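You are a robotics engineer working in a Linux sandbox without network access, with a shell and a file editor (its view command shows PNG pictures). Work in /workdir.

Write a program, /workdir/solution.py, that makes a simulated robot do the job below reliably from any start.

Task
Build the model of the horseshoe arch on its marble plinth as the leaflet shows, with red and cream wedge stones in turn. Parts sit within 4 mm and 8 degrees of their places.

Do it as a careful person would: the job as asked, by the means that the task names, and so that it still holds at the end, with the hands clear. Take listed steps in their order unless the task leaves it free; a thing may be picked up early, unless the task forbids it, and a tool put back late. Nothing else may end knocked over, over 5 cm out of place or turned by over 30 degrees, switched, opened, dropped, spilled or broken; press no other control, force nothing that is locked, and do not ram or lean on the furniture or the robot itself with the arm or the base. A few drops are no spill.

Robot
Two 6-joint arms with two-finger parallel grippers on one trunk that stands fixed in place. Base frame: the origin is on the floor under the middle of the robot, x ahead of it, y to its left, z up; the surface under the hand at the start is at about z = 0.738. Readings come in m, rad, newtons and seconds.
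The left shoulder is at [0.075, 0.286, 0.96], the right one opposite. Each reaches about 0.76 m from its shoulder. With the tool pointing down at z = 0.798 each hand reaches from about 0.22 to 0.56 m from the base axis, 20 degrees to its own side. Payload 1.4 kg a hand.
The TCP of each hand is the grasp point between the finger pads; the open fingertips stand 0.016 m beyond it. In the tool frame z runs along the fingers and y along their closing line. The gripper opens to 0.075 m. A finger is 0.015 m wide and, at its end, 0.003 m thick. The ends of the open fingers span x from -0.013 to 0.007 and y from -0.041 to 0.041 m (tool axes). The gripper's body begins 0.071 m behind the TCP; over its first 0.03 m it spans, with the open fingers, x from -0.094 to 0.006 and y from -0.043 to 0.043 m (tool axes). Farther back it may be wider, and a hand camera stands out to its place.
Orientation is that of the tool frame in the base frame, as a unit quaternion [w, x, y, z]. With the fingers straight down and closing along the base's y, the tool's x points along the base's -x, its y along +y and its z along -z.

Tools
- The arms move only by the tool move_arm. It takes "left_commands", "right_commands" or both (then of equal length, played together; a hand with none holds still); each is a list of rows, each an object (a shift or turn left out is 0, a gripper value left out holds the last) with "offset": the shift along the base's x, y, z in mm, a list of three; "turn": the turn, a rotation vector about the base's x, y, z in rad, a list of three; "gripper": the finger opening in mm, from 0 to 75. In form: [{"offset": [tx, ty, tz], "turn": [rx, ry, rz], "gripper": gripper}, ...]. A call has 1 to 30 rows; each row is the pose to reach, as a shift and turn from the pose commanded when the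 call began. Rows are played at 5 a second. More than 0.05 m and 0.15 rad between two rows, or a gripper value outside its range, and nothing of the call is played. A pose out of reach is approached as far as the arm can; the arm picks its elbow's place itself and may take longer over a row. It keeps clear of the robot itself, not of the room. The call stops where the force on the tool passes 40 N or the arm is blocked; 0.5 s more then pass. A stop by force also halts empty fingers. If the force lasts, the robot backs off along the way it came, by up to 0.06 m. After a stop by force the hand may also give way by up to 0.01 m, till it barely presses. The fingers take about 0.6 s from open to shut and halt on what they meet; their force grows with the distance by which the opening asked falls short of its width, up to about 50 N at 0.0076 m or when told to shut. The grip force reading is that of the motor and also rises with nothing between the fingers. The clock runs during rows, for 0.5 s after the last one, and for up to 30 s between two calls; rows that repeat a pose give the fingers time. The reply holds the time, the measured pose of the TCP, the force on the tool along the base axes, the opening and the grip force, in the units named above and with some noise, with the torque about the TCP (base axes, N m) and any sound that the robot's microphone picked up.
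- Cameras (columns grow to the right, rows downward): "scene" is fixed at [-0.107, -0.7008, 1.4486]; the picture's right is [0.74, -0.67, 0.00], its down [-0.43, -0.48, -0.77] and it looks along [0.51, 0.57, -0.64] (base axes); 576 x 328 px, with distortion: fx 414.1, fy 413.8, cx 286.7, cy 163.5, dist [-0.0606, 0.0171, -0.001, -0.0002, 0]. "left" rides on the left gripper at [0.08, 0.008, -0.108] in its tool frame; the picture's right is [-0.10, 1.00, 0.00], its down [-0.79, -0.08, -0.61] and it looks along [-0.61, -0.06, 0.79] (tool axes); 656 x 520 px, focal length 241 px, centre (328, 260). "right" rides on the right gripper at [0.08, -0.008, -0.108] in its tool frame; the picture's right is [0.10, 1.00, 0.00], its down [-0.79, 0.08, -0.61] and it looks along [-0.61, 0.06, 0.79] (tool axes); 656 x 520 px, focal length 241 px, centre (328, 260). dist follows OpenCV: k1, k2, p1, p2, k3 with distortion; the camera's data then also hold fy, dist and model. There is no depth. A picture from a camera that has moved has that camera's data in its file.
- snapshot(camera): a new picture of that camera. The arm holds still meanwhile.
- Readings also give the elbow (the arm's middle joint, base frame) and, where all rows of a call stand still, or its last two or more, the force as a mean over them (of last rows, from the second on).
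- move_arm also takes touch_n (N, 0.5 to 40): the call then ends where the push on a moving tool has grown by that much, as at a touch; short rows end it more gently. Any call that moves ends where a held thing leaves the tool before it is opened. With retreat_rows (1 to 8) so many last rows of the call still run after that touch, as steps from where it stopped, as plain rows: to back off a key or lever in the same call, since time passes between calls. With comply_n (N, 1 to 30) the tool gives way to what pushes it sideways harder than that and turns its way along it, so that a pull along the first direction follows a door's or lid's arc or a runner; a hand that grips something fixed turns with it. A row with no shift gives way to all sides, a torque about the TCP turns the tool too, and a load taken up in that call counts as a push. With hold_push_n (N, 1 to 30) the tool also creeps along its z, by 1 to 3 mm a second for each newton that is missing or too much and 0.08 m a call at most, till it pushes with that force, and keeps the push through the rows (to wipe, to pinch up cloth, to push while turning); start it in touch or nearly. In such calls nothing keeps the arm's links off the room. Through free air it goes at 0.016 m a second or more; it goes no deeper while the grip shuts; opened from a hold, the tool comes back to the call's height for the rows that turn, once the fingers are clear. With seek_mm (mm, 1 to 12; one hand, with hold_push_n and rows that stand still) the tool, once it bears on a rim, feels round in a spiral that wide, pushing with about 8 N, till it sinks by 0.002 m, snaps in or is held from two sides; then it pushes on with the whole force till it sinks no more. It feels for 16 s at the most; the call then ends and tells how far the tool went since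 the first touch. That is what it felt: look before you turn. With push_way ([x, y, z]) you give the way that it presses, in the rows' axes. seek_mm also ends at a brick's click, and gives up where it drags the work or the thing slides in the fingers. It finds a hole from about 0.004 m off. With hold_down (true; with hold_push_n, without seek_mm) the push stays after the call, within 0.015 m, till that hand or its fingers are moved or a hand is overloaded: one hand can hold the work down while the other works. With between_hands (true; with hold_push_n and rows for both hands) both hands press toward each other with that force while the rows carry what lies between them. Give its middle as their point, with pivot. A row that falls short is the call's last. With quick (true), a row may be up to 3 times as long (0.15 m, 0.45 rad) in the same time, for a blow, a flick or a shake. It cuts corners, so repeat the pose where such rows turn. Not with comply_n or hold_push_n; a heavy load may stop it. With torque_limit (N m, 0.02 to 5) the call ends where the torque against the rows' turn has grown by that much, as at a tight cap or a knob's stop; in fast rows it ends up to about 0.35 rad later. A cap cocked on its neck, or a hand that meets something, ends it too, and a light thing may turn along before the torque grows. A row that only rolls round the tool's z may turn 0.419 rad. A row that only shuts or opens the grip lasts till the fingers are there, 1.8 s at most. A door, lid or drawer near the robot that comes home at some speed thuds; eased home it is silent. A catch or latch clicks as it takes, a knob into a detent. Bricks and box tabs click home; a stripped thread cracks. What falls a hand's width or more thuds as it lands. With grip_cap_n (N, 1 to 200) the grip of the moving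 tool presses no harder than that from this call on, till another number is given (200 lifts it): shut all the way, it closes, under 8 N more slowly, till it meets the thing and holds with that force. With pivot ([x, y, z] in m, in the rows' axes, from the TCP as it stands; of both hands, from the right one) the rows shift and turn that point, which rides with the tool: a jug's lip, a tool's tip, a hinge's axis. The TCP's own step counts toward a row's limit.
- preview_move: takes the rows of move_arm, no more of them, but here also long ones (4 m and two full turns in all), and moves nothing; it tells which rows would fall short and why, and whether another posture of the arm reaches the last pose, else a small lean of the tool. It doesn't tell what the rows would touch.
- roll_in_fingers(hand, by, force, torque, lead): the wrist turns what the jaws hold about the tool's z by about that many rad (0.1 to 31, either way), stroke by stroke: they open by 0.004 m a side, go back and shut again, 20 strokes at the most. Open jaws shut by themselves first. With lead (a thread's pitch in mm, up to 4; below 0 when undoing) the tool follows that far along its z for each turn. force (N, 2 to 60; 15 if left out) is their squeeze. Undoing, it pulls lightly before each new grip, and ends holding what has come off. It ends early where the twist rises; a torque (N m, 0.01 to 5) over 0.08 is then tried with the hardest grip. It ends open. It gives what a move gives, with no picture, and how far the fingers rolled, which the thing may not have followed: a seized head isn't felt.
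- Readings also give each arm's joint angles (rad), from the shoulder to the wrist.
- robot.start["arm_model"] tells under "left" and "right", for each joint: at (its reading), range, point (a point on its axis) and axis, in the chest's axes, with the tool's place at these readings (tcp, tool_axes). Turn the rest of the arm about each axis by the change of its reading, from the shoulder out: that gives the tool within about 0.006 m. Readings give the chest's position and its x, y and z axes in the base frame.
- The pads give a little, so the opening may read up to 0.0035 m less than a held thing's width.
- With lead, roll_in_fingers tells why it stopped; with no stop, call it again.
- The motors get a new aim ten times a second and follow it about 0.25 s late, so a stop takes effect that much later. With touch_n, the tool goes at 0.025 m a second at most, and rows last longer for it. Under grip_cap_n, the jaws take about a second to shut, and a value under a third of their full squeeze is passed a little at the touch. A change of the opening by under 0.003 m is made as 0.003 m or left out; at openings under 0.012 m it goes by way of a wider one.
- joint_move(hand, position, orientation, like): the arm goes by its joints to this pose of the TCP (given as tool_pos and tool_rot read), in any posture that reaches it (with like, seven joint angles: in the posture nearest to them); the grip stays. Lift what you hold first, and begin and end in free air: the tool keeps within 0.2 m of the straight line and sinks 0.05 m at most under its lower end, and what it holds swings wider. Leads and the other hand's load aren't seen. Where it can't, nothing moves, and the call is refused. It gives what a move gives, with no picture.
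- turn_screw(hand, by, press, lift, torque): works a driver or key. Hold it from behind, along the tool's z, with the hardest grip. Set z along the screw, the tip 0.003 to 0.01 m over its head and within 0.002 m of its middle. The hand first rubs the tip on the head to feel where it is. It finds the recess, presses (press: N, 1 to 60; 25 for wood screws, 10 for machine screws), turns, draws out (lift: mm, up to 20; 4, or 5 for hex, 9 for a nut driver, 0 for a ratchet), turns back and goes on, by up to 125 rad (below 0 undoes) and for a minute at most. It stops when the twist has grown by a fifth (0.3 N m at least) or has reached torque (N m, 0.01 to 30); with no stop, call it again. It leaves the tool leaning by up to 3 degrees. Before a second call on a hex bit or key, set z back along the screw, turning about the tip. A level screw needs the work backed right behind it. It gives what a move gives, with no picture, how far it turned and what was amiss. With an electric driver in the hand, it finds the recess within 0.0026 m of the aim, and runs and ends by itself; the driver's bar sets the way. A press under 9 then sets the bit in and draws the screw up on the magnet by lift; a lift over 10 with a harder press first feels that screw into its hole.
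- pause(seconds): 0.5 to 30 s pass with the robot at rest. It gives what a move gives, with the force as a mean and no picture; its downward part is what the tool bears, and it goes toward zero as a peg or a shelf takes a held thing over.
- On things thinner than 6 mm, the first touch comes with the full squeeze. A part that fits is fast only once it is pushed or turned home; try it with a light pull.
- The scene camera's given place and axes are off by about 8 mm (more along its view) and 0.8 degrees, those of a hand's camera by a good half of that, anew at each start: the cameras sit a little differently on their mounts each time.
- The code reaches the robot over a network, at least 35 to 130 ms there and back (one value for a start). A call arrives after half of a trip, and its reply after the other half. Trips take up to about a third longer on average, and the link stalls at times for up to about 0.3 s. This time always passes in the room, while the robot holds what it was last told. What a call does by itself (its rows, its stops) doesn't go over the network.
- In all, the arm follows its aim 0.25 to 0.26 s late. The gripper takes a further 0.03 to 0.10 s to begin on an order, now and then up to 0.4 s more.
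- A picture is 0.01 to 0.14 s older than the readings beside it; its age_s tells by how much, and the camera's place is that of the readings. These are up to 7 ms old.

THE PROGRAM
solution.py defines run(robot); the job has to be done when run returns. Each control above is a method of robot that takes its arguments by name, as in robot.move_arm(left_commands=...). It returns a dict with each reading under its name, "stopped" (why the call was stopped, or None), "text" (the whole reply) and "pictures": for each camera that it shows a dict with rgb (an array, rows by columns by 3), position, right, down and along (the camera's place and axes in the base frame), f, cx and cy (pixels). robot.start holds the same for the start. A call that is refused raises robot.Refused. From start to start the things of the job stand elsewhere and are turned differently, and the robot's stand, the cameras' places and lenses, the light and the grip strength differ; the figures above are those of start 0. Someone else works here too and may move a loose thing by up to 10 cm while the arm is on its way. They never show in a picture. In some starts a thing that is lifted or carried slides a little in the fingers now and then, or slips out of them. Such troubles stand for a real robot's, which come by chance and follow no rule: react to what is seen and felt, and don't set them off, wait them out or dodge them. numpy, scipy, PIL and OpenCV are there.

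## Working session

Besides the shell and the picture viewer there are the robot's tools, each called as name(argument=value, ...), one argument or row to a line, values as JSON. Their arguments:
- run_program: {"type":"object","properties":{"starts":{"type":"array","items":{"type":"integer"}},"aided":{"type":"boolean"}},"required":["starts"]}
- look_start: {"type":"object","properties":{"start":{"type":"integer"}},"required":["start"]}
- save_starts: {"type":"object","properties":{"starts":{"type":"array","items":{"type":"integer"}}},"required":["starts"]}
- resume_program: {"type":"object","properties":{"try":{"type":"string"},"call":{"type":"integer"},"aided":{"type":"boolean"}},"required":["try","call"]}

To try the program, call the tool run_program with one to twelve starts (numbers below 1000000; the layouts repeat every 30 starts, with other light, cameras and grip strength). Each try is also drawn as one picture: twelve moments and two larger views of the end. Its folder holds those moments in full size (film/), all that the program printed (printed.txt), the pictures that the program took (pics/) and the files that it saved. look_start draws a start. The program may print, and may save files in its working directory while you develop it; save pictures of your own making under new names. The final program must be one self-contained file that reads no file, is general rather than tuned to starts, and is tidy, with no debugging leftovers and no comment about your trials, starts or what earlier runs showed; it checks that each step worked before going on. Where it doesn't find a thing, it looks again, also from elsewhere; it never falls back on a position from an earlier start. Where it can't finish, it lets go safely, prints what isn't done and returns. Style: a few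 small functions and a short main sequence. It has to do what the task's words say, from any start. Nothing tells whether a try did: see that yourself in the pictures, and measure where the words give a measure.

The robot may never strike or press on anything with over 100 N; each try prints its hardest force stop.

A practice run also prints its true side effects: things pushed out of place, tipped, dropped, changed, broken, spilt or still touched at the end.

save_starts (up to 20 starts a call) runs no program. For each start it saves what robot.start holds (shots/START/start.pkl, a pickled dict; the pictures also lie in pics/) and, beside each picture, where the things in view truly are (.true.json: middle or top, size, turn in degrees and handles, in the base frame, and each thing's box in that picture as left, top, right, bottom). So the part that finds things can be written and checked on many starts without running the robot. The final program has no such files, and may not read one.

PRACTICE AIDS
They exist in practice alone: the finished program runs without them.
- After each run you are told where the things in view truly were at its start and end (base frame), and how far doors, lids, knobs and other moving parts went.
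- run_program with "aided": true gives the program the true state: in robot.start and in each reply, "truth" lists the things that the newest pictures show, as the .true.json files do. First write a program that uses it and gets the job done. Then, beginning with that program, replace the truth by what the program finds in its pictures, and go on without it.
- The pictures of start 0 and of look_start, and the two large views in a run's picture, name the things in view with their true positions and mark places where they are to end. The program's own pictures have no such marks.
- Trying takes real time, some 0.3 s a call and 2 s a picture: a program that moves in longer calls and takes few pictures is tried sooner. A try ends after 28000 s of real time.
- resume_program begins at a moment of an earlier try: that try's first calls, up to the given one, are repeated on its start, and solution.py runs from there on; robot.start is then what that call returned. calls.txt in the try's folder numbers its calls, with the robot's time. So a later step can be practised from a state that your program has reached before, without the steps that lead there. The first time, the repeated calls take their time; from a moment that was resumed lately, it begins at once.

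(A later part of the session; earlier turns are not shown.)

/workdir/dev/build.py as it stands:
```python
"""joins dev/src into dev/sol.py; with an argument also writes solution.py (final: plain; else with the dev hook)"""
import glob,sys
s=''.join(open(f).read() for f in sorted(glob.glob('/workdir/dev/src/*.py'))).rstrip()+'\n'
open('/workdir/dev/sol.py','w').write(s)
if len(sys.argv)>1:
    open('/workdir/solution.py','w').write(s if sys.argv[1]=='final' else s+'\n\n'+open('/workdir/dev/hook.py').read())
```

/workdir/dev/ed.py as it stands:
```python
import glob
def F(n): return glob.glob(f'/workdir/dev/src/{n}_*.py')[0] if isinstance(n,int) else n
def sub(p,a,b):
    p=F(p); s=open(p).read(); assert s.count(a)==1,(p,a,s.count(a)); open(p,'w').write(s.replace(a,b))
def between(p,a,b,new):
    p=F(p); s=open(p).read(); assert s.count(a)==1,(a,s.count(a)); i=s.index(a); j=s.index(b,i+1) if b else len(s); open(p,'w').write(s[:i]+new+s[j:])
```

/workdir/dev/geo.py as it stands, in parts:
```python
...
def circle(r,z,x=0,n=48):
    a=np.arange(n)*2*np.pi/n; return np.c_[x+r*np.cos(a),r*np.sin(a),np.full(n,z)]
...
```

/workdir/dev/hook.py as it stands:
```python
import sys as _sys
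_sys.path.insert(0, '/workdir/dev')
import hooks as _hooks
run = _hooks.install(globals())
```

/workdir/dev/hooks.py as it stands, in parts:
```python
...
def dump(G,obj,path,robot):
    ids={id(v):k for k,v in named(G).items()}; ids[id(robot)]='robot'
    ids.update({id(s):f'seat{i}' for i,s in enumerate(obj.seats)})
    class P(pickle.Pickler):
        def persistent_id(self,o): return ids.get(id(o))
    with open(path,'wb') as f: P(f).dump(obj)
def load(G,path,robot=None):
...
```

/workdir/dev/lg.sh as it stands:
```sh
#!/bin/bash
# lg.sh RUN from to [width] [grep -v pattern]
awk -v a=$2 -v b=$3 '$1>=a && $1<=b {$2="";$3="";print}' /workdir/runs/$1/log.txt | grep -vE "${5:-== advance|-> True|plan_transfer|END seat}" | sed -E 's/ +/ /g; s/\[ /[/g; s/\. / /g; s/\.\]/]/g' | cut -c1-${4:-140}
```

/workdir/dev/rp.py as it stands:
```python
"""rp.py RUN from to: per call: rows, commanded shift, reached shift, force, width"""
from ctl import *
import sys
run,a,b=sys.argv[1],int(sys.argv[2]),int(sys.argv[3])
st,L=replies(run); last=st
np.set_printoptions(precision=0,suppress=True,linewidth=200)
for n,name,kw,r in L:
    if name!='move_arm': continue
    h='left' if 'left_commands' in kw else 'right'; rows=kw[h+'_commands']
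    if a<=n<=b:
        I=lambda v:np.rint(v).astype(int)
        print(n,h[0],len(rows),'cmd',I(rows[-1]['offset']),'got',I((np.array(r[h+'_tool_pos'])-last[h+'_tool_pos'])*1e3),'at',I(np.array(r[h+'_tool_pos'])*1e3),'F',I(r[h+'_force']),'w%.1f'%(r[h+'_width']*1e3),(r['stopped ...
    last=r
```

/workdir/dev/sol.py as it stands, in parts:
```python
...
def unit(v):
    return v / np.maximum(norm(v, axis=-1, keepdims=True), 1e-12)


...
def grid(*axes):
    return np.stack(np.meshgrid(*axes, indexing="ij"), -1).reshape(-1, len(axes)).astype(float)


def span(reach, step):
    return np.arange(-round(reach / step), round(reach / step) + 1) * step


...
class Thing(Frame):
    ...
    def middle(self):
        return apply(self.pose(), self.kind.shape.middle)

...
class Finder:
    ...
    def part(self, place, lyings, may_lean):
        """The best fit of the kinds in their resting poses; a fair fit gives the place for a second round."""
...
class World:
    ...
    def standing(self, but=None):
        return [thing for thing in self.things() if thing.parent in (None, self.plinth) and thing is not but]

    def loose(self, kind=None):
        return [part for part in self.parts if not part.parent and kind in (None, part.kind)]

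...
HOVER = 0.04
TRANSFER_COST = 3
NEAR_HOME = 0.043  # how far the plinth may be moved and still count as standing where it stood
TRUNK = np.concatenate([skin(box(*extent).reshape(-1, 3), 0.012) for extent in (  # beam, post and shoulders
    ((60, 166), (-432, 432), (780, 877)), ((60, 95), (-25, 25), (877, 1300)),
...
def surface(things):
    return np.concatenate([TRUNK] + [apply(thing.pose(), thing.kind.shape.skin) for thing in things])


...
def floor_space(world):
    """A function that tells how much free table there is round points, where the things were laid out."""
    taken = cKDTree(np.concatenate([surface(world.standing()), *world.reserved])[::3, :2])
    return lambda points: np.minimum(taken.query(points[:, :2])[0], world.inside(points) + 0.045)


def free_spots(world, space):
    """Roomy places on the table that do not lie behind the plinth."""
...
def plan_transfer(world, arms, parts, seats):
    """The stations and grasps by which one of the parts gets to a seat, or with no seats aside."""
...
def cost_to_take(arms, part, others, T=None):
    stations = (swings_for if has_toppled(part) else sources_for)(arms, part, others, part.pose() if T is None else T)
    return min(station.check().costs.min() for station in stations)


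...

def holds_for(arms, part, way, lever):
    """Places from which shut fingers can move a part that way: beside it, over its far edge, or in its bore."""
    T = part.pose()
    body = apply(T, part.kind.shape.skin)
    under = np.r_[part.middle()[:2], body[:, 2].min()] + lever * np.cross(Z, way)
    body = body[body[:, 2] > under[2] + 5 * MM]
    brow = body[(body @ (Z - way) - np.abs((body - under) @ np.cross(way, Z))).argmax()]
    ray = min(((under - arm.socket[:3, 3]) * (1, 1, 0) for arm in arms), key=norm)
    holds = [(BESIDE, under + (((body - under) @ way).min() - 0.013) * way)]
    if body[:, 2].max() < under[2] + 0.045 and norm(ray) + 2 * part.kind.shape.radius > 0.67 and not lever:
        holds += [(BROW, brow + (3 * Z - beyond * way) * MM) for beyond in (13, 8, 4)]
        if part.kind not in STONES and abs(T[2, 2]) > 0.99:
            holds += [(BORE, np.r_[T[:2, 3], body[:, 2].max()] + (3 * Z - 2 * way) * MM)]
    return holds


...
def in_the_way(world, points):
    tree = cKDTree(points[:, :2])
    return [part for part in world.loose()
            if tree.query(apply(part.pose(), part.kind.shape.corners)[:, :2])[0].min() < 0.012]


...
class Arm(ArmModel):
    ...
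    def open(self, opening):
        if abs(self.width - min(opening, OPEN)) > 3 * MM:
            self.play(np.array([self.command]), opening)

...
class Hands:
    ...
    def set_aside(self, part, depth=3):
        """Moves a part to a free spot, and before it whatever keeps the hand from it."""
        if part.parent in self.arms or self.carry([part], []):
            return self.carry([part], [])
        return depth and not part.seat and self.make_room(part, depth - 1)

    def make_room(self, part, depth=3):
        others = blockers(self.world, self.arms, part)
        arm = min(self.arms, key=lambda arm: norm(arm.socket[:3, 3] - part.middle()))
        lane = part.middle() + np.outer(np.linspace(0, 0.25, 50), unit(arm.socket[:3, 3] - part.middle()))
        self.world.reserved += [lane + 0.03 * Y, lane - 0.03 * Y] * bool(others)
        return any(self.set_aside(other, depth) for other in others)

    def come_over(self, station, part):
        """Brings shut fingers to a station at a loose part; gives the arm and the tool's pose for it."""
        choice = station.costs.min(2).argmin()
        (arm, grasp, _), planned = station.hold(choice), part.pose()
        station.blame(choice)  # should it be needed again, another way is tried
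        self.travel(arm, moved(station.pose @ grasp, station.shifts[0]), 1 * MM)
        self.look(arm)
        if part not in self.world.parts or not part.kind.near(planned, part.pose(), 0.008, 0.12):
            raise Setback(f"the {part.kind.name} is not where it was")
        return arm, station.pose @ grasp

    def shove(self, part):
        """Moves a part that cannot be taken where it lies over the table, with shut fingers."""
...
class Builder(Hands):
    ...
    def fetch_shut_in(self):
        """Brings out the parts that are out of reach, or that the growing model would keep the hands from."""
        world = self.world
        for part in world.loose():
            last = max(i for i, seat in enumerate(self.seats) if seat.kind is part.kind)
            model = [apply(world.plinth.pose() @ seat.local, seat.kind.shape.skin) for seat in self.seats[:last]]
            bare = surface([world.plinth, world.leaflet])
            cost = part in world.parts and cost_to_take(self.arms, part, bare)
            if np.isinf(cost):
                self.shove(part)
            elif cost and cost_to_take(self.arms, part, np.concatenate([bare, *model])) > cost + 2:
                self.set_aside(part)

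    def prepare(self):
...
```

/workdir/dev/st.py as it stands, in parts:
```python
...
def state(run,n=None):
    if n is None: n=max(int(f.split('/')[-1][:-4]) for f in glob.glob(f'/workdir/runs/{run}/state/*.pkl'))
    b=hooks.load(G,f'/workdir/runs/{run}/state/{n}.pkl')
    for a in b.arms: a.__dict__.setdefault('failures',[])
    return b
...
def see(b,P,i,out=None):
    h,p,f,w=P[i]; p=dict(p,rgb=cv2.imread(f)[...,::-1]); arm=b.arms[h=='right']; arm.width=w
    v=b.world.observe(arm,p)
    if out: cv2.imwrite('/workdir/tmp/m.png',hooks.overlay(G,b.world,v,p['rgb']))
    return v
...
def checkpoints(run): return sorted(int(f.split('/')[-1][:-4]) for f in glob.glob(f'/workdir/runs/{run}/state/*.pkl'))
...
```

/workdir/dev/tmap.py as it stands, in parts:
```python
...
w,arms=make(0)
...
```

```bash
cd /workdir/dev; sed -n '/^def blockers/,$p' src/50_planning.py
```

```text
def blockers(world, arms, part):
    """Loose parts that have to go before this one can be taken."""
    staying = [thing for thing in world.standing() if thing not in world.loose()]
    going = []
    if np.isfinite(cost_to_take(arms, part, surface(staying))):
        for other in sorted(world.loose(), key=lambda other: -norm(other.middle() - part.middle()))[:-1]:
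            far = norm(other.middle() - part.middle()) > 0.3
            free = far or np.isfinite(cost_to_take(arms, part, surface(staying + [other])))
            (staying if free else going).append(other)
    return going


def free_grasps(steps):
    """For each seat from the springers on, the tool poses that the model itself leaves free."""
    ground = pose((1, 0, TABLE))
    built, result = [apply(ground, PLINTH.shape.skin)], []
    for step in steps:
        room = Room(*built)
        for seat in step:
            kind = seat.kind
            built.append(apply(ground @ seat.local, kind.shape.skin))
            if not kind.round:
                tools = (seat.local @ kind.likes @ kind.grasps[kind.costs < 1.2, None]).reshape(-1, 4, 4)
                tools = tools + (pose(seat.ways[-1][0]) - np.eye(4))[:, None]
                balls = finger_balls(kind.widths[0], kind.widths[0] + GAPE)
                gap = room.clearance(ground @ tools[-1, :, None], balls, 4 * MM)
                result.append(tools[0, (gap > 3 * MM) & (tools[0, :, 2, 2] < 0.3)])
    return result


def sweep(start, goal):
    """Points of the table that the plinth passes over between two poses."""
    slab = PLINTH.shape.skin[PLINTH.shape.skin[:, 2] < 2 * MM][::3]
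    return np.linspace(apply(start, slab), apply(goal, slab), 5)[1:].reshape(-1, 3)


def plan_stand(world, arms, home, grasps):
    """A pose in which the arms reach all seats of the plinth, or None if it may stay.

    It is near the plinth's home unless the model cannot be built there.
    """
    def awkwardness(T):
        return sum(8 / (0.1 + sum((leeway(arm.joints_for(T @ tools)) > 0.07).sum() for arm in arms)) ** 1.5
                   for tools in grasps)

    stands = [(moved(home, (x, y, 0), turn * Z), abs(turn) + 5 * abs(y))
              for x, y, turn in grid(span(0.042, 0.0105)[:5], span(0.042, 0.021), span(0.36, 0.06))
              if np.hypot(x, y) < NEAR_HOME]
    stands += [(home @ pose(-y * Y), 8 + 20 * y) for y in np.arange(0.06, 0.18, 0.01)
               if world.inside(apply(home, [-y * Y]))[0] > 0]
    now, leaflet = world.plinth.pose(), cKDTree(surface([world.leaflet])[:, :2])
    best = (awkwardness(now) - 1.5, None)
    for T, cost in stands:
        if cost < best[0] and leaflet.query(sweep(now, T)[:, :2])[0].min() > 0.008:
            cost += awkwardness(T) + 0.4 * len(in_the_way(world, sweep(now, T)))
            best = min(best, (cost, T), key=lambda stand: stand[0])
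    return best[1]


def in_the_way(world, points):
    tree = cKDTree(points[:, :2])
    return [part for part in world.loose()
            if tree.query(apply(part.pose(), part.kind.shape.corners)[:, :2])[0].min() < 0.012]


def viewpoint(world, arms, point, used, ideal=None):
    """An arm and a tool pose that show the point, not from where it was looked at before.

    The camera comes near the ideal place; with none it looks down from a forearm's length.
    """
    room, best = Room(surface(world.standing())), (np.inf, None, None)
    for arm in arms:
        turn, radius, z = grid(span(0.9, 0.15), np.arange(0.14, 0.56, 0.04), (1, 1.05, 1.1, 1.15)).T
        outward = pose(turn=np.outer(turn, Z))[:, :3, :3] @ unit((point - arm.socket[:3, 3]) * (1, 1, 0))
        eyes = arm.socket[:3, 3] * (1, 1, 0) + outward * radius[:, None] + np.outer(z, Z)
        rays = unit(point - eyes)
        right = unit(np.cross(Z + outward * 0.7, rays))
        cameras = pose(eyes)
        cameras[:, :3, :3] = np.stack([right, np.cross(rays, right), rays], 2)
        tools = cameras @ pose(turn=-0.36 * X) @ inv(arm.mount)
        q = arm.joints_for(tools)
        costs = 0.08 * norm(q - arm.q, axis=1) + (3 * np.abs(norm(point - eyes, axis=1) - 0.36) + rays[:, 2]
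                                                  if ideal is None else 6 * norm(eyes - ideal, axis=1))
        for eye in used:
            costs += np.exp(-(norm(eyes - eye, axis=1) / 0.13) ** 2)
        safe = (tools[:, 2, 3] > 0.92) if world.leaflet else (tools[:, 2, 3] > 1.03) & (radius < 0.31)
        costs[~safe | (leeway(q) < 0.1) | (stretch(q - 0.1) > 0) | (eyes[:, 0] < 0.18)] = np.inf
        for i in np.argsort(costs):
            if costs[i] < best[0] and not world.hidden(point, eyes[i]) and room.clearance(
                    arm.links(q[i])[None], finger_balls(OPEN, OPEN), 0.05) >= 0.05:
                best = (costs[i], arm, tools[i])
    return best[1:]
```

```bash
cd /workdir/dev; export OMP_NUM_THREADS=1; python - <<'EOF'
from ed import *
between(50,'def blockers(','def free_grasps','''def lane_to(arms, part, length):
    """Points on a strip of the table that leads from a part toward the nearest arm."""
    way = -unit(ray_to(arms, part))
    return part.middle() + grid(np.arange(0, length, 0.005), span(0.03, 0.01)) @ [way, np.cross(Z, way)]


def blockers(world, arms, part):
    """Loose parts that have to go before this one can be taken, or be drawn near from afar."""
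    staying = [thing for thing in world.standing() if thing not in world.loose()]
    going = []
    if np.isfinite(cost_to_take(arms, part, surface(staying))):
        for other in sorted(world.loose(), key=lambda other: -norm(other.middle() - part.middle()))[:-1]:
            far = norm(other.middle() - part.middle()) > 0.3
            free = far or np.isfinite(cost_to_take(arms, part, surface(staying + [other])))
            (staying if free else going).append(other)
    elif norm(ray_to(arms, part)) > FAR:
        going = [other for other in in_the_way(world, lane_to(arms, part, 0.13)) if other is not part]
    return going


''')
sub(50,'''    ray = min(((under - arm.socket[:3, 3]) * (1, 1, 0) for arm in arms), key=norm)
''','')
sub(50,"norm(ray) + 2 * part.kind.shape.radius > 0.67","norm(ray_to(arms, part)) + 2 * part.kind.shape.radius > FAR")
sub(50,'def holds_for(','''def ray_to(arms, part):
    """The level shift from the nearest arm's base to a part."""
    return min(((part.middle() - arm.socket[:3, 3]) * (1, 1, 0) for arm in arms), key=norm)


def holds_for(''')
sub(50,'TRANSFER_COST = 3\n','TRANSFER_COST = 3\nFAR = 0.67  # from an arm\'s base; about as far as an upright hand reaches down to the table\n')
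between(60,'    def make_room(','    def come_over','''    def make_room(self, part, depth=3):
        others = blockers(self.world, self.arms, part)
        self.world.reserved += [lane_to(self.arms, part, 0.25)] * bool(others)
        return any(self.set_aside(other, depth) for other in others)

''')
sub(60,'''            if np.isinf(cost):
                self.shove(part)
''','''            if np.isinf(cost):
                for _ in world.loose():
                    if not self.free(part):
                        break
''')
EOF
python build.py x; python - <<'EOF'
import json
c=json.load(open('cfg0.json')); c.update(stop_after=1,max_time=1000)
json.dump(c,open('cfg.json','w'))
EOF
```

```text
(no output)
```

run_program(
  starts=[327,335,317,322,21,2023,2049,65],
  aided=true,
)

```text
start 327: the program ran to its end; ended at 571 s after 243 calls; force stops 0; side effects: none; picture: runs/074_start327/film.png
truly, at the start (base frame, m): marble plinth middle [0.592, 0.118, 0.83], turned -93.0 degrees; column foot middle [0.69, 0.055, 0.758], turned -77.0 degrees; column shaft middle [0.641, 0.525, 0.785], turned 172.0 degrees; column capital middle [0.728, 0.544, 0.762], turned 0.0 degrees; springer block middle [0.555, 0.358, 0.768], turned -177.0 degrees; column foot middle [0.475, -0.204, 0.758], turned -136.0 degrees; column shaft middle [0.754, 0.151, 0.785], turned -174.0 degrees; column capital middle [0.711, -0.201, 0.762], turned -139.0 degrees; springer block middle [0.516, -0.304, 0.768], turned 99.0 degrees; tympanum panel middle [0.532, 0.509, 0.794], turned -121.0 degrees; red wedge stone middle [0.476, 0.321, 0.762], turned -86.0 degrees; cream wedge stone middle [0.545, -0.064, 0.762], turned -96.0 degrees; red wedge stone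 middle [0.76, 0.368, 0.762], turned -79.0 degrees; cream wedge stone middle [0.557, -0.153, 0.762], turned -99.0 degrees; red wedge stone middle [0.461, 0.049, 0.762], turned -82.0 degrees; cream wedge stone middle [0.631, 0.304, 0.762], turned -92.0 degrees
truly, at the end (base frame, m): marble plinth middle [0.548, 0.122, 0.83], turned -79.0 degrees; column foot middle [0.649, 0.017, 0.758], turned -74.0 degrees; column shaft middle [0.637, 0.411, 0.785], turned -152.0 degrees; column capital middle [0.711, 0.514, 0.762], turned 2.0 degrees; springer block middle [0.555, 0.358, 0.768], turned -177.0 degrees; column foot middle [0.562, 0.051, 0.78], turned -90.0 degrees; column shaft middle [0.754, 0.151, 0.785], turned -174.0 degrees; column capital middle [0.711, -0.201, 0.762], turned -139.0 degrees; springer block middle [0.516, -0.304, 0.768], turned 99.0 degrees; tympanum panel middle [0.532, 0.509, 0.794], turned -121.0 degrees; red wedge stone middle [0.476, 0.321, 0.762], turned -86.0 degrees; cream wedge stone middle [0.545, -0.064, 0.762], turned -96.0 degrees; red wedge stone middle [0.713, 0.324, 0.762], turned -80.0 degrees; cream wedge stone middle [0.557, -0.153, 0.762], turned -99.0 degrees; cream wedge stone middle [0.491, -0.133, 0.762], turned -147.0 degrees; red wedge stone middle [0.64, -0.061, 0.762], turned -74.0 degrees
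3 setbacks; calls 243 pics 67 cpu 120 MB 493 real 576; stopped by dev

start 335: the program ran to its end; ended at 831 s after 351 calls; force stops 0; side effects: none; picture: runs/074_start335/film.png
truly, at the start (base frame, m): marble plinth middle [0.584, -0.007, 0.829], turned -85.0 degrees; column foot middle [0.685, -0.041, 0.757], turned -113.0 degrees; column shaft middle [0.683, 0.13, 0.784], turned 67.0 degrees; column capital middle [0.579, 0.254, 0.761], turned 169.0 degrees; springer block middle [0.664, 0.337, 0.767], turned -134.0 degrees; column foot middle [0.765, -0.161, 0.757], turned 139.0 degrees; column shaft middle [0.577, -0.399, 0.784], turned 70.0 degrees; column capital middle [0.793, -0.328, 0.761], turned -138.0 degrees; springer block middle [0.646, -0.32, 0.767], turned 53.0 degrees; tympanum panel middle [0.42, 0.299, 0.794], turned -87.0 degrees; red wedge stone middle [0.436, 0.184, 0.762], turned -92.0 degrees; cream wedge stone middle [0.559, -0.195, 0.762], turned -119.0 degrees; red wedge stone middle [0.658, 0.204, 0.762], turned -112.0 degrees; cream wedge stone middle [0.572, -0.319, 0.762], turned -87.0 degrees; red wedge stone middle [0.477, -0.052, 0.762], turned -55.0 degrees; cream wedge stone middle [0.446, 0.106, 0.762], turned -103.0 degrees
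truly, at the end (base frame, m): marble plinth middle [0.476, -0.023, 0.829], turned -83.0 degrees; column foot middle [0.685, -0.041, 0.757], turned -113.0 degrees; column shaft middle [0.683, 0.13, 0.784], turned 67.0 degrees; column capital middle [0.579, 0.254, 0.761], turned 169.0 degrees; springer block middle [0.664, 0.337, 0.767], turned -134.0 degrees; column foot middle [0.483, -0.095, 0.779], turned 174.0 degrees; column shaft middle [0.577, -0.399, 0.784], turned 70.0 degrees; column capital middle [0.782, -0.335, 0.761], turned -144.0 degrees; springer block middle [0.603, -0.278, 0.767], turned 32.0 degrees; tympanum panel middle [0.42, 0.299, 0.794], turned -87.0 degrees; red wedge stone middle [0.436, 0.184, 0.762], turned -92.0 degrees; cream wedge stone middle [0.559, -0.195, 0.762], turned -119.0 degrees; red wedge stone middle [0.658, 0.204, 0.762], turned -112.0 degrees; cream wedge stone middle [0.57, -0.319, 0.762], turned -85.0 degrees; red wedge stone middle [0.587, 0.326, 0.762], turned -30.0 degrees; cream wedge stone middle [0.527, 0.184, 0.762], turned -1.0 degrees
8 setbacks; calls 351 pics 89 cpu 193 MB 759 real 826; stopped by dev

start 317: the program ran to its end; ended at 535 s after 240 calls; force stops 0; side effects: none; picture: runs/074_start317/film.png
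truly, at the start (base frame, m): marble plinth middle [0.583, 0.015, 0.829], turned 83.0 degrees; column foot middle [0.679, 0.044, 0.757], turned 171.0 degrees; column shaft middle [0.744, 0.372, 0.784], turned -96.0 degrees; column capital middle [0.636, 0.28, 0.762], turned 6.0 degrees; springer block middle [0.726, 0.451, 0.767], turned -11.0 degrees; column foot middle [0.793, -0.294, 0.757], turned 124.0 degrees; column shaft middle [0.631, -0.16, 0.784], turned -5.0 degrees; column capital middle [0.438, -0.372, 0.762], turned -148.0 degrees; springer block middle [0.546, -0.435, 0.767], turned -23.0 degrees; tympanum panel middle [0.534, 0.465, 0.794], turned -165.0 degrees; red wedge stone middle [0.526, 0.276, 0.762], turned -85.0 degrees; cream wedge stone middle [0.569, -0.191, 0.762], turned -108.0 degrees; red wedge stone middle [0.653, 0.206, 0.762], turned -122.0 degrees; cream wedge stone middle [0.481, -0.289, 0.762], turned -103.0 degrees; red wedge stone middle [0.463, -0.021, 0.762], turned -64.0 degrees; cream wedge stone middle [0.523, 0.2, 0.762], turned -122.0 degrees
truly, at the end (base frame, m): marble plinth middle [0.472, 0.026, 0.829], turned 86.0 degrees; column foot middle [0.679, 0.044, 0.757], turned 171.0 degrees; column shaft middle [0.744, 0.372, 0.784], turned -96.0 degrees; column capital middle [0.636, 0.28, 0.762], turned 6.0 degrees; springer block middle [0.726, 0.451, 0.767], turned -11.0 degrees; column foot middle [0.467, -0.047, 0.779], turned 152.0 degrees; column shaft middle [0.631, -0.16, 0.784], turned -5.0 degrees; column capital middle [0.438, -0.372, 0.762], turned -148.0 degrees; springer block middle [0.546, -0.435, 0.767], turned -23.0 degrees; tympanum panel middle [0.534, 0.465, 0.794], turned -165.0 degrees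; red wedge stone middle [0.526, 0.276, 0.762], turned -85.0 degrees; cream wedge stone middle [0.569, -0.191, 0.762], turned -108.0 degrees; red wedge stone middle [0.653, 0.206, 0.762], turned -122.0 degrees; cream wedge stone middle [0.481, -0.289, 0.762], turned -103.0 degrees; red wedge stone middle [0.648, 0.38, 0.762], turned -1.0 degrees; cream wedge stone middle [0.523, 0.2, 0.762], turned -122.0 degrees
2 setbacks; calls 240 pics 61 cpu 88 MB 387 real 520; stopped by dev

start 322: the program ran to its end; ended at 1064 s after 444 calls; force stops 0; side effects: arch foot0 is still touched; picture: runs/074_start322/film.png
truly, at the start (base frame, m): marble plinth middle [0.626, 0.005, 0.829], turned -86.0 degrees; column foot middle [0.755, 0.135, 0.757], turned -124.0 degrees; column shaft middle [0.625, 0.485, 0.784], turned -159.0 degrees; column capital middle [0.777, 0.429, 0.761], turned 61.0 degrees; springer block middle [0.618, 0.359, 0.767], turned 2.0 degrees; column foot middle [0.753, 0.003, 0.757], turned -14.0 degrees; column shaft middle [0.816, -0.258, 0.784], turned -137.0 degrees; column capital middle [0.624, -0.358, 0.761], turned 91.0 degrees; springer block middle [0.739, -0.371, 0.767], turned 2.0 degrees; tympanum panel middle [0.514, 0.312, 0.794], turned -116.0 degrees; red wedge stone middle [0.485, 0.1, 0.762], turned -83.0 degrees; cream wedge stone middle [0.618, -0.221, 0.762], turned -85.0 degrees; red wedge stone middle [0.678, 0.273, 0.762], turned -58.0 degrees; cream wedge stone middle [0.672, -0.184, 0.762], turned -93.0 degrees; red wedge stone middle [0.508, -0.092, 0.762], turned -117.0 degrees; cream wedge stone middle [0.639, 0.196, 0.762], turned -98.0 degrees
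truly, at the end (base frame, m): marble plinth middle [0.486, -0.002, 0.829], turned -87.0 degrees; column foot middle [0.694, 0.142, 0.793], turned -122.0 degrees; column shaft middle [0.648, 0.355, 0.784], turned 163.0 degrees; springer block middle [0.589, 0.295, 0.767], turned 1.0 degrees; column foot middle [0.716, 0.093, 0.757], turned -11.0 degrees; column shaft middle [0.816, -0.258, 0.784], turned -137.0 degrees; column capital middle [0.624, -0.358, 0.761], turned 91.0 degrees; springer block middle [0.739, -0.371, 0.767], turned 2.0 degrees; tympanum panel middle [0.514, 0.312, 0.794], turned -116.0 degrees; red wedge stone middle [0.557, 0.198, 0.762], turned 0.0 degrees; cream wedge stone middle [0.618, -0.221, 0.762], turned -85.0 degrees; red wedge stone middle [0.678, 0.273, 0.762], turned -58.0 degrees; cream wedge stone middle [0.672, -0.184, 0.762], turned -93.0 degrees; red wedge stone middle [0.55, -0.183, 0.762], turned -179.0 degrees; cream wedge stone middle [0.6, 0.428, 0.762], turned -88.0 degrees; red wedge stone middle [0.691, -0.276, 0.762], turned -53.0 degrees
8 setbacks; calls 444 pics 121 cpu 218 MB 771 real 990; stopped by dev

start 21: the program ran to its end; ended at 250 s after 109 calls; force stops 0; side effects: none; picture: runs/074_start21/film.png
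truly, at the start (base frame, m): marble plinth middle [0.519, -0.347, 0.83], turned -101.0 degrees; column foot middle [0.439, -0.02, 0.758], turned -69.0 degrees; column shaft middle [0.549, 0.046, 0.785], turned -64.0 degrees; column capital middle [0.451, -0.12, 0.762], turned -64.0 degrees; springer block middle [0.735, -0.039, 0.768], turned -145.0 degrees; column foot middle [0.392, -0.702, 0.758], turned -61.0 degrees; column shaft middle [0.613, -0.366, 0.785], turned -122.0 degrees; column capital middle [0.655, -0.639, 0.762], turned -171.0 degrees; springer block middle [0.497, -0.593, 0.768], turned 59.0 degrees; tympanum panel middle [0.555, -0.015, 0.794], turned 173.0 degrees; red wedge stone middle [0.362, -0.152, 0.763], turned -100.0 degrees; cream wedge stone middle [0.44, -0.543, 0.763], turned -104.0 degrees; red wedge stone middle [0.605, -0.081, 0.763], turned -89.0 degrees; cream wedge stone middle [0.479, -0.701, 0.763], turned -124.0 degrees; red wedge stone middle [0.362, -0.402, 0.763], turned -94.0 degrees; cream wedge stone middle [0.423, -0.198, 0.763], turned -126.0 degrees
truly, at the end (base frame, m): marble plinth middle [0.526, -0.285, 0.83], turned -119.0 degrees; column foot middle [0.49, -0.347, 0.78], turned 26.0 degrees; column shaft middle [0.549, 0.046, 0.785], turned -64.0 degrees; column capital middle [0.451, -0.12, 0.762], turned -64.0 degrees; springer block middle [0.735, -0.039, 0.768], turned -145.0 degrees; column shaft middle [0.613, -0.366, 0.785], turned -122.0 degrees; column capital middle [0.655, -0.639, 0.762], turned -171.0 degrees; springer block middle [0.497, -0.593, 0.768], turned 59.0 degrees; tympanum panel middle [0.555, -0.015, 0.794], turned 173.0 degrees; red wedge stone middle [0.362, -0.152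, 0.763], turned -100.0 degrees; cream wedge stone middle [0.44, -0.543, 0.763], turned -104.0 degrees; red wedge stone middle [0.605, -0.081, 0.763], turned -89.0 degrees; cream wedge stone middle [0.479, -0.701, 0.763], turned -124.0 degrees; red wedge stone middle [0.362, -0.402, 0.763], turned -94.0 degrees; cream wedge stone middle [0.423, -0.198, 0.763], turned -126.0 degrees; red wedge stone middle [0.598, -0.602, 0.763], turned -88.0 degrees
1 setbacks; calls 109 pics 29 cpu 42 MB 279 real 255; stopped by dev

start 2023: the program ran to its end; ended at 576 s after 264 calls; force stops 0; side effects: none; picture: runs/074_start2023/film.png
truly, at the start (base frame, m): marble plinth middle [0.616, -0.019, 0.829], turned -85.0 degrees; column foot middle [0.736, 0.162, 0.757], turned -142.0 degrees; column shaft middle [0.644, 0.174, 0.784], turned 10.0 degrees; column capital middle [0.675, 0.354, 0.761], turned 172.0 degrees; springer block middle [0.749, 0.401, 0.767], turned 144.0 degrees; column foot middle [0.648, -0.205, 0.757], turned 20.0 degrees; column shaft middle [0.515, -0.365, 0.784], turned 126.0 degrees; column capital middle [0.749, -0.197, 0.761], turned 33.0 degrees; springer block middle [0.645, -0.397, 0.767], turned 109.0 degrees; tympanum panel middle [0.467, 0.362, 0.793], turned -146.0 degrees; red wedge stone middle [0.479, 0.176, 0.762], turned -60.0 degrees; cream wedge stone middle [0.597, -0.272, 0.762], turned -103.0 degrees; red wedge stone middle [0.686, 0.268, 0.762], turned -56.0 degrees; cream wedge stone middle [0.57, -0.196, 0.762], turned -59.0 degrees; red wedge stone middle [0.503, -0.103, 0.762], turned -57.0 degrees; cream wedge stone middle [0.589, 0.195, 0.762], turned -78.0 degrees
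truly, at the end (base frame, m): marble plinth middle [0.503, -0.024, 0.829], turned -84.0 degrees; column foot middle [0.736, 0.162, 0.757], turned -142.0 degrees; column shaft middle [0.644, 0.174, 0.784], turned 10.0 degrees; column capital middle [0.675, 0.354, 0.761], turned 172.0 degrees; springer block middle [0.749, 0.401, 0.767], turned 144.0 degrees; column foot middle [0.511, -0.096, 0.779], turned 42.0 degrees; column shaft middle [0.515, -0.365, 0.784], turned 126.0 degrees; column capital middle [0.749, -0.197, 0.761], turned 33.0 degrees; springer block middle [0.645, -0.397, 0.767], turned 109.0 degrees; tympanum panel middle [0.467, 0.362, 0.793], turned -146.0 degrees; red wedge stone middle [0.479, 0.176, 0.762], turned -60.0 degrees; cream wedge stone middle [0.597, -0.272, 0.762], turned -103.0 degrees; red wedge stone middle [0.686, 0.268, 0.762], turned -56.0 degrees; cream wedge stone middle [0.57, -0.196, 0.762], turned -59.0 degrees; red wedge stone middle [0.577, -0.351, 0.762], turned -1.0 degrees; cream wedge stone middle [0.589, 0.195, 0.762], turned -78.0 degrees
0 setbacks; calls 264 pics 59 cpu 67 MB 272 real 521; stopped by dev

start 2049: the program ran to its end; ended at 680 s after 307 calls; force stops 0; side effects: none; picture: runs/074_start2049/film.png
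truly, at the start (base frame, m): marble plinth middle [0.711, 0.023, 0.829], turned -94.0 degrees; column foot middle [0.739, 0.408, 0.757], turned -171.0 degrees; column shaft middle [0.658, 0.274, 0.784], turned 12.0 degrees; column capital middle [0.729, 0.274, 0.761], turned -117.0 degrees; springer block middle [0.581, 0.127, 0.767], turned 172.0 degrees; column foot middle [0.583, -0.331, 0.757], turned -49.0 degrees; column shaft middle [0.715, -0.416, 0.784], turned 92.0 degrees; column capital middle [0.59, -0.25, 0.761], turned 106.0 degrees; springer block middle [0.694, -0.322, 0.767], turned 146.0 degrees; tympanum panel middle [0.494, 0.439, 0.794], turned -82.0 degrees; red wedge stone middle [0.501, 0.186, 0.762], turned -93.0 degrees; cream wedge stone middle [0.58, -0.03, 0.762], turned -56.0 degrees; red wedge stone middle [0.673, 0.346, 0.762], turned -102.0 degrees; cream wedge stone middle [0.63, -0.16, 0.762], turned -89.0 degrees; red wedge stone middle [0.512, 0.003, 0.762], turned -76.0 degrees; cream wedge stone middle [0.566, 0.224, 0.762], turned -58.0 degrees
truly, at the end (base frame, m): marble plinth middle [0.542, 0.036, 0.829], turned -93.0 degrees; column foot middle [0.739, 0.408, 0.757], turned -171.0 degrees; column shaft middle [0.658, 0.274, 0.784], turned 12.0 degrees; column capital middle [0.729, 0.274, 0.761], turned -117.0 degrees; springer block middle [0.582, 0.407, 0.767], turned 179.0 degrees; column foot middle [0.539, -0.036, 0.779], turned -20.0 degrees; column shaft middle [0.715, -0.416, 0.784], turned 92.0 degrees; column capital middle [0.59, -0.25, 0.761], turned 106.0 degrees; springer block middle [0.694, -0.322, 0.767], turned 146.0 degrees; tympanum panel middle [0.494, 0.439, 0.794], turned -82.0 degrees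; red wedge stone middle [0.606, 0.262, 0.762], turned 29.0 degrees; cream wedge stone middle [0.677, 0.214, 0.762], turned 28.0 degrees; red wedge stone middle [0.673, 0.346, 0.762], turned -102.0 degrees; cream wedge stone middle [0.63, -0.16, 0.762], turned -89.0 degrees; red wedge stone middle [0.497, 0.276, 0.762], turned -1.0 degrees; cream wedge stone middle [0.566, 0.224, 0.762], turned -58.0 degrees
1 setbacks; calls 307 pics 78 cpu 98 MB 227 real 640; stopped by dev

start 65: the program ran to its end; ended at 905 s after 385 calls; force stops 0; side effects: none; picture: runs/074_start65/film.png
truly, at the start (base frame, m): marble plinth middle [0.584, -0.007, 0.83], turned -85.0 degrees; column foot middle [0.685, -0.041, 0.758], turned -113.0 degrees; column shaft middle [0.683, 0.13, 0.785], turned 67.0 degrees; column capital middle [0.579, 0.254, 0.762], turned 169.0 degrees; springer block middle [0.664, 0.337, 0.768], turned -134.0 degrees; column foot middle [0.765, -0.161, 0.758], turned 139.0 degrees; column shaft middle [0.577, -0.399, 0.785], turned 70.0 degrees; column capital middle [0.793, -0.328, 0.762], turned -138.0 degrees; springer block middle [0.646, -0.321, 0.768], turned 53.0 degrees; tympanum panel middle [0.421, 0.298, 0.794], turned -87.0 degrees; red wedge stone middle [0.436, 0.184, 0.762], turned -92.0 degrees; cream wedge stone middle [0.559, -0.195, 0.762], turned -119.0 degrees; red wedge stone middle [0.658, 0.204, 0.762], turned -112.0 degrees; cream wedge stone middle [0.572, -0.319, 0.762], turned -88.0 degrees; red wedge stone middle [0.477, -0.052, 0.762], turned -55.0 degrees; cream wedge stone middle [0.446, 0.106, 0.762], turned -103.0 degrees
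truly, at the end (base frame, m): marble plinth middle [0.475, -0.022, 0.83], turned -84.0 degrees; column foot middle [0.482, -0.093, 0.78], turned -131.0 degrees; column shaft middle [0.683, 0.13, 0.785], turned 67.0 degrees; column capital middle [0.579, 0.254, 0.762], turned 169.0 degrees; springer block middle [0.664, 0.337, 0.768], turned -134.0 degrees; column foot middle [0.738, -0.221, 0.758], turned 165.0 degrees; column shaft middle [0.577, -0.399, 0.785], turned 70.0 degrees; column capital middle [0.764, -0.333, 0.767], turned -132.0 degrees; springer block middle [0.627, -0.318, 0.768], turned 70.0 degrees; tympanum panel middle [0.421, 0.298, 0.794], turned -87.0 degrees; red wedge stone middle [0.436, 0.184, 0.762], turned -92.0 degrees; cream wedge stone middle [0.559, -0.195, 0.762], turned -119.0 degrees; red wedge stone middle [0.658, 0.204, 0.762], turned -112.0 degrees; cream wedge stone middle [0.572, -0.319, 0.762], turned -88.0 degrees; red wedge stone middle [0.591, 0.188, 0.762], turned 1.0 degrees; cream wedge stone middle [0.505, 0.293, 0.762], turned 1.0 degrees
9 setbacks; calls 385 pics 92 cpu 165 MB 680 real 833; stopped by dev
```

```bash
cd /workdir/dev; export OMP_NUM_THREADS=1; for s in 335 65 322; do echo == $s; grep "shove \|SETBACK\|set_aside" ../runs/074_start$s/log.txt | awk '{$2="";$3="";print}' | sed -E 's/ +/ /g' | cut -c1-100 | grep -v "had to be"; done
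```

```text
== 335
18 set_aside cream[473. 27.]
33 set_aside cream[453. 120.]
49 set_aside red[484. -39.]
177 set_aside cream[ 630. -220.] 3
177 set_aside red[ 694. -156.] 3
177 shove foot[ 775. -146.]
199 set_aside springer[ 657. -307.] 3
199 shove capital[ 804. -314.]
204 !! SETBACK the hand does not get to its place
204 set_aside springer[ 657. -307.] 3
204 shove capital[ 805. -314.]
223 set_aside red[ 637. -112.] 3
223 shove foot[ 775. -131.]
228 !! SETBACK the hand does not get to its place
228 set_aside red[ 637. -112.] 3
228 shove foot[ 775. -131.]
249 set_aside red[ 637. -112.]
249 set_aside red[ 637. -112.] 3
249 shove foot[ 781. -143.]
256 !! SETBACK the hand does not get to its place
256 set_aside red[ 637. -112.]
256 set_aside springer[ 656. -307.] 3
256 shove capital[ 793. -322.]
279 set_aside red[ 638. -112.]
294 shove foot[ 781. -143.]
== 65
18 set_aside cream[472. 12.]
34 set_aside cream[456. 105.]
49 set_aside red[483. -54.]
163 !! SETBACK the plinth was moved
239 set_aside red[ 690. -176.] 3
239 shove foot[ 770. -168.]
258 set_aside springer[ 649. -326.] 3
258 shove capital[ 796. -336.]
261 !! SETBACK the hand does not get to its place
261 set_aside springer[ 649. -326.] 3
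261 shove capital[ 796. -336.]
280 set_aside red[ 690. -176.] 3
280 set_aside red[ 676. -197.] 3
280 shove foot[ 768. -190.]
298 set_aside springer[ 644. -323.] 3
298 shove capital[ 799. -332.]
301 !! SETBACK the hand does not get to its place
301 set_aside springer[ 644. -323.] 3
301 shove capital[ 799. -332.]
319 set_aside red[ 649. -246.] 3
319 shove foot[ 774. -214.]
336 shove capital[ 803. -337.]
== 322
27 set_aside cream[487. -13.]
43 set_aside red[503. -97.]
58 set_aside red[483. 95.]
218 shove capital[780. 420.]
223 !! SETBACK the hand does not get to its place
223 shove capital[780. 420.]
240 set_aside cream[639. 189.] 3
255 shove foot[754. 126.]
274 shove foot[750. -6.]
277 !! SETBACK the hand does not get to its place
277 shove foot[750. -6.]
303 set_aside springer[621. 352.] 3
321 shove capital[775. 418.]
338 shove capital[780. 463.]
351 set_aside shaft[630. 479.] 3
366 shove capital[769. 454.]
```

```bash
cd /workdir/dev; export OMP_NUM_THREADS=1; ./lg.sh 074_start335 177 224 130 "== advance|-> True|END seat|PRINT|look_at|plan_stand|draw_pl|forget" | head -70; python rp.py 074_start335 178 220 | cut -c1-90
```

```text
177 pic41 r off [-1.5 0.7 -5.4] [-4 11 2] w29.8 n18 mar 0.72/0.9 cre 0.76/0.3 red 0.89/0.4
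177 fetch_shut_in
177 free foot[775 -146]
177 make_room foot[775 -146]
177 blockers [left right] foot[775 -146]
177 -> [cream[630 -220] red[694 -156]]
177 set_aside cream[630 -220] 3
177 plan_transfer [left right] [cream[630 -220]] []
177 -> [[] []]
177 make_room cream[630 -220] 2
177 blockers [left right] cream[630 -220]
177 -> []
177 -> False
177 -> False
177 set_aside red[694 -156] 3
177 plan_transfer [left right] [red[694 -156]] []
177 -> [[] []]
177 make_room red[694 -156] 2
177 blockers [left right] red[694 -156]
177 -> []
177 -> False
177 -> False
177 -> False
177 shove foot[775 -146]
179 pic42 r off [-2.1 5.2 3.7] [2 3 13] w0.0 n18 foo 0.85/1.0 red 0.81/1.0
181 pic43 r off [-0.9 -0.2 -0.6] [4 4 2] w0.0 n18 foo 0.81/1.0 red 0.52/0.7
195 !! SETBACK the column foot had to be shoved
197 pic44 r off [0.6 -3 -6.5] [-3 10 -14] w0.0 n18 mar 0.83/0.5 red 0.87/1.0 cre 0.93/1.0
199 pic45 r off [0.4 1.9 -2.9] [-6 8 1] w0.0 n18 mar 0.76/1.0 red 0.73/0.7 cre 0.85/1.0
199 fetch_shut_in
199 free capital[804 -314]
199 make_room capital[804 -314]
199 blockers [left right] capital[804 -314]
199 -> [springer[657 -307]]
199 set_aside springer[657 -307] 3
199 plan_transfer [left right] [springer[657 -307]] []
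199 -> [[] []]
199 make_room springer[657 -307] 2
199 blockers [left right] springer[657 -307]
199 -> []
199 -> False
199 -> False
199 -> False
199 shove capital[804 -314]
201 pic46 r off [-3.2 13.9 3.2] [-1 -5 27] w0.0 n18 cap 0.83/1.0 spr 0.68/0.6
203 pic47 r off [-3.4 5.8 1.3] [2 -2 3] w0.0 n18 cap 0.72/0.9
204 !! SETBACK the hand does not get to its place
204 fetch_shut_in
204 free capital[805 -314]
204 make_room capital[805 -314]
204 blockers [left right] capital[805 -314]
204 -> [springer[657 -307]]
204 set_aside springer[657 -307] 3
204 plan_transfer [left right] [springer[657 -307]] []
204 -> [[] []]
204 make_room springer[657 -307] 2
204 blockers [left right] springer[657 -307]
204 -> []
204 -> False
204 -> False
204 -> False
204 shove capital[805 -314]
206 pic48 r off [8 -16.7 12.2] [0 -11 -25] w0.0 n18 cap 0.77/1.0 spr 0.84/0.1
208 pic49 r off [1.4 -1.1 2.2] [3 -3 -2] w0.0 n18 cap 0.62/0.9
210 pic50 r off [0.2 1.2 0.2] [2 -1 0] w0.0 n18 cap 0.59/0.8
219 !! SETBACK the column capital had to be shoved
221 pic51 r off [1.1 3.1 -5.1] [-3 5 12] w0.0 n18 cre 0.94/0.7 spr 0.74/1.0
223 pic52 r off [-0 0.7 2.9] [-6 -1 -5] w0.0 n18 sha 0.81/1.0 cre 0.84/0.7
223 fetch_shut_in
223 free foot[775 -131]
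178 r 15 cmd [ 292  -86 -109] got [ 291  -83 -101] at [ 766 -173  834] F [-6 -1  1] w0.0  
180 r 21 cmd [  0   0 -42] got [  1  -4 -46] at [ 768 -177  789] F [2 1 0] w0.0  
182 r 6 cmd [-19  -5 -38] got [ -6  -3 -12] at [ 762 -180  777] F [-8 -2  4] w0.0  
183 r 6 cmd [-8  8  1] got [-7  6 -1] at [ 755 -174  776] F [4 1 2] w0.0  
184 r 6 cmd [-8  9  0] got [-9  6 -2] at [ 746 -168  774] F [6 1 1] w0.0  
185 r 4 cmd [-8  9  0] got [-8  9 -2] at [ 738 -159  772] F [5 1 0] w0.0  
186 r 4 cmd [-8  9  0] got [-9  7 -1] at [ 730 -152  771] F [ 8  2 -1] w0.0  
187 r 4 cmd [-8  9  0] got [-8  6 -1] at [ 722 -146  770] F [-2 -1  2] w0.0  
188 r 4 cmd [-8  9 -1] got [-7 10  1] at [ 715 -136  771] F [3 0 1] w0.0  
189 r 4 cmd [-8  8  0] got [-9  9  0] at [ 706 -127  770] F [6 1 0] w0.0  
190 r 4 cmd [-9  8  1] got [-8  9  0] at [ 698 -118  770] F [6 1 0] w0.0  
191 r 4 cmd [-8  8  0] got [-9  9  0] at [ 688 -110  770] F [5 0 2] w0.0  
192 r 4 cmd [-4  3  0] got [-4  4  0] at [ 685 -106  770] F [4 1 0] w0.0  
193 r 6 cmd [14 -6 37] got [ 0 -1 16] at [ 684 -107  786] F [ 4  2 -1] w0.0  
194 r 2 cmd [-1  2 -2] got [0 1 0] at [ 684 -106  786] F [ 0  0 -1] w0.0  
195 r 7 cmd [ 0  0 40] got [ 0  1 39] at [ 684 -106  825] F [ 2  1 -1] w0.0  
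196 r 18 cmd [-144   17  138] got [-143   15  135] at [541 -91 960] F [ 0  0 -1] w0.0  
198 r 7 cmd [ -10 -149   -8] got [ -10 -146   -5] at [ 532 -237  955] F [4 0 0] w0.0  
200 r 19 cmd [ 265 -104 -119] got [ 265 -102 -109] at [ 796 -339  846] F [3 1 1] w0.0  
202 r 21 cmd [  4 -10 -39] got [  4 -13 -41] at [ 801 -351  805] F [-1  0  1] w0.0  
204 r 7 cmd [ 1 -5 42] got [-1 -5 33] at [ 800 -357  838] F [ 1  0 -1] w0.0  
205 r 28 cmd [-10  20   7] got [-9 17 19] at [ 791 -340  857] F [-1  0  1] w0.0  
207 r 21 cmd [ -7  14 -46] got [ -7  17 -52] at [ 784 -322  804] F [-1 -1  0] w0.0  
209 r 14 cmd [-1  2  0] got [-1  2 -2] at [ 783 -321  802] F [ 4  0 -1] w0.0  
211 r 6 cmd [-20  -2 -43] got [-2 -2 -6] at [ 780 -322  796] F [4 1 2] w0.0  
212 r 6 cmd [-9  8  1] got [-8  5  2] at [ 772 -318  798] F [13 -1 -2] w0.0  
213 r 6 cmd [-8  9 -1] got [-6  4  0] at [ 766 -314  797] F [6 0 1] w0.0  
214 r 4 cmd [-6  9 -2] got [-5  7  1] at [ 761 -307  799] F [12  0 -1] w0.0  
215 r 4 cmd [-7  9 -1] got [-9 19 -7] at [ 752 -288  792] F [-4  0  4] w0.0  
216 r 6 cmd [-13  11   3] got [-20   8 -17] at [ 732 -280  775] F [5 0 0] w0.0  
217 r 8 cmd [10 -6 46] got [-3 -3 24] at [ 729 -283  798] F [ 0  0 -3] w0.0  
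218 r 2 cmd [ 0  2 -2] got [0 2 0] at [ 729 -281  798] F [ 1  1 -2] w0.0  
219 r 7 cmd [ 0  0 40] got [ 0 -1 40] at [ 730 -282  839] F [ 1  0 -1] w0.0  
220 r 14 cmd [-137  -11  127] got [-136   -9  125] at [ 594 -290  964] F [ 0  0 -2] w0.0  
```

```bash
cd /workdir/dev; export OMP_NUM_THREADS=1; ls ../runs/074_start335/state; grep -n "def inside" -A10 src/40_finding.py; grep -n "cells" src/*.py | head -5; cat tmap.py | head -30; python - <<'EOF'
from st import *
b=state('074_start335',204); w=b.world; loose(w); print(w.plinth.middle())
w.reserved=[]
sp=floor_space(w); print([(s[:2]*1e3).round().tolist() for s in free_spots(w,sp)])
for p in w.loose():
    if p.middle()[1]<0: print(p.kind.name,p.middle()*1e3,cost_to_take(b.arms,p,surface(w.standing(p))),bool(plan_transfer(w,b.arms,[p],[])[0]))
EOF
```

```text
0.pkl
195.pkl
204.pkl
219.pkl
228.pkl
245.pkl
256.pkl
275.pkl
310.pkl
324.pkl
351.pkl
177:    def inside(self, points):
178-        """How far the points lie within the piece of table over which the things were laid out."""
179-        sides = ConvexHull(self.ground).equations
180-        return -(points[:, :2] @ sides[:, :2].T + sides[:, 2]).max(1)
181-
182-    def model_shows(self):
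183-        """Whether the last picture, on the whole, bore out the plinth and what is built on it."""
184-        return sum(thing.share * (thing.match - FAIR_MATCH) for thing in self.things()
185-                   if self.plinth in (thing, thing.parent) and thing.match is not None) >= 0
186-
187-    def forget(self, part):
src/40_finding.py:87:    def blobs(self, cells):
src/40_finding.py:88:        """Colours and places of the spots that differ from the table; cells is a 2-D grid."""
src/40_finding.py:89:        redness = np.where(self.view.within_range(cells), self.redness_at(cells), np.float32("nan"))
src/40_finding.py:90:        warmth = np.where(np.isnan(redness), redness, sample(self.view.warmth, self.view.project(cells)))
src/40_finding.py:99:                yield colour, cells[peaks][i]
from tplan import *
w,arms=make(0)
for a in arms: w.belief.mean[a.base.slot[2]]=0
w.leaflet=None
for yaw in map(int,sys.argv[1:]):
  print('yaw',yaw,'   y=-.4..0.4 step .08')
  for x in (.42,.46,.5,.54,.58):
    row=[]
    for y in np.arange(-.4,.41,.08):
        w.parts=[]; w.belief.free=list(np.arange(6*56).reshape(-1,6))[33:]; w.plinth.attach(None,pose((x,y,TABLE),np.radians(yaw-90)*Z),0); bad=''
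        for n,step in enumerate(building_steps()):
            room=Room(w.things())
            for seat in step:
                if n>=3:
                    G=Station(seat.kind,w.plinth.pose()@seat.local,arms,room,*seat.ways[-1],seat); G.check()
                    if not np.isfinite(G.costs).any(): bad+='   ST1234K'[n]
                w.parts.append(Thing(w.belief,seat.kind,seat.local,0,w.plinth))
        row.append(''.join(dict.fromkeys(bad)) or '.')
    print(x,' '.join(f'{r:7}' for r in row))
   cream wedge stone [ 629. -220.  751.] down [ 1.  -0.  -0.2] True
   springer block [670. 353. 756.] down [-0. -0. -1.] True
   column capital [585. 268. 750.] down [-0. -0. -1.] True
   cream wedge stone [533. 198. 751.] down [ 1.  -0.  -0.2] True
   cream wedge stone [ 568. -181.  751.] down [ 1.  -0.  -0.2] True
   column shaft [690. 145. 773.] down [-0. -0. -1.] True
   red wedge stone [665. 219. 751.] down [ 1.  -0.  -0.2] True
   red wedge stone [ 499. -227.  751.] down [ 1.  -0.  -0.2] True
   red wedge stone [593. 341. 751.] down [ 1.  -0.  -0.2] True
   red wedge stone [442. 197. 751.] down [ 1.  -0.  -0.2] True
   cream wedge stone [ 582. -306.  751.] down [ 1.  -0.  -0.2] True
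   column foot [694. -26. 746.] down [-0. -0. -1.] True
   springer block [ 657. -307.  756.] down [-0. -0. -1.] True
   tympanum panel [426. 312. 782.] down [-0. -0. -1.] True
   column capital [ 805. -314.  750.] down [-0. -0. -1.] True
   column shaft [ 588. -386.  773.] down [-0. -0. -1.] True
   column foot [ 775. -131.  746.] down [-0. -0. -1.] True
   red wedge stone [ 637. -112.  751.] down [ 1.  -0.  -0.2] True
[ 0.5 -0.   0.8]
[[509.0, 306.0]]
cream wedge stone [ 629.4 -220.2  750.7] 1.7337052 False
cream wedge stone [ 568.1 -181.3  750.7] 1.6794639 False
red wedge stone [ 498.6 -227.2  750.7] 1.5575279 False
cream wedge stone [ 582.1 -306.   750.7] 2.2669904 False
column foot [693.9 -26.  746. ] 9.615888 False
springer block [ 656.6 -307.   756. ] 2.6331685 False
column capital [ 804.6 -313.6  750. ] inf False
column shaft [ 588.2 -386.1  773. ] 1.6778852 False
column foot [ 774.9 -130.7  746. ] inf False
red wedge stone [ 637.4 -112.2  750.7] 4.079411 False
```

```bash
cd /workdir/dev; export OMP_NUM_THREADS=1; cat > t35.py <<'EOF'
from st import *
ims=[]
for a in sys.argv[1:]:
    run,n=a.split(':'); n=min(checkpoints(run),key=lambda c:abs(c-int(n))); b=state(run,n); w=b.world; w.reserved=[]
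    sp=floor_space(w); P=grid(np.arange(.95,.15,-.002),np.arange(.75,-.75,-.002),[0]); r=sp(P).reshape(400,750)
    im=np.zeros((400,750,3),np.uint8); im[r>0.003]=70; im[r>.032]=(0,120,120); im[r>.04]=(0,200,0)
    px=lambda p:(int((.75-p[1])/.002),int((.95-p[0])/.002))
    for s in free_spots(w,sp): cv2.circle(im,px(s),4,(0,0,255),-1)
    for y in(.3,-.3): cv2.circle(im,px((.06,y)),330,(255,0,0))
    cv2.putText(im,a,(3,14),0,.5,(255,255,0)); ims.append(im)
ims+=[0*ims[0]]*(len(ims)%2)
cv2.imwrite('/workdir/tmp/m.png',np.vstack([np.hstack(ims[i:i+2]) for i in range(0,len(ims),2)]))
EOF
python t35.py 074_start335:204 074_start322:223 074_start2049:300 072_start330:60
```

```text
(no output)
```

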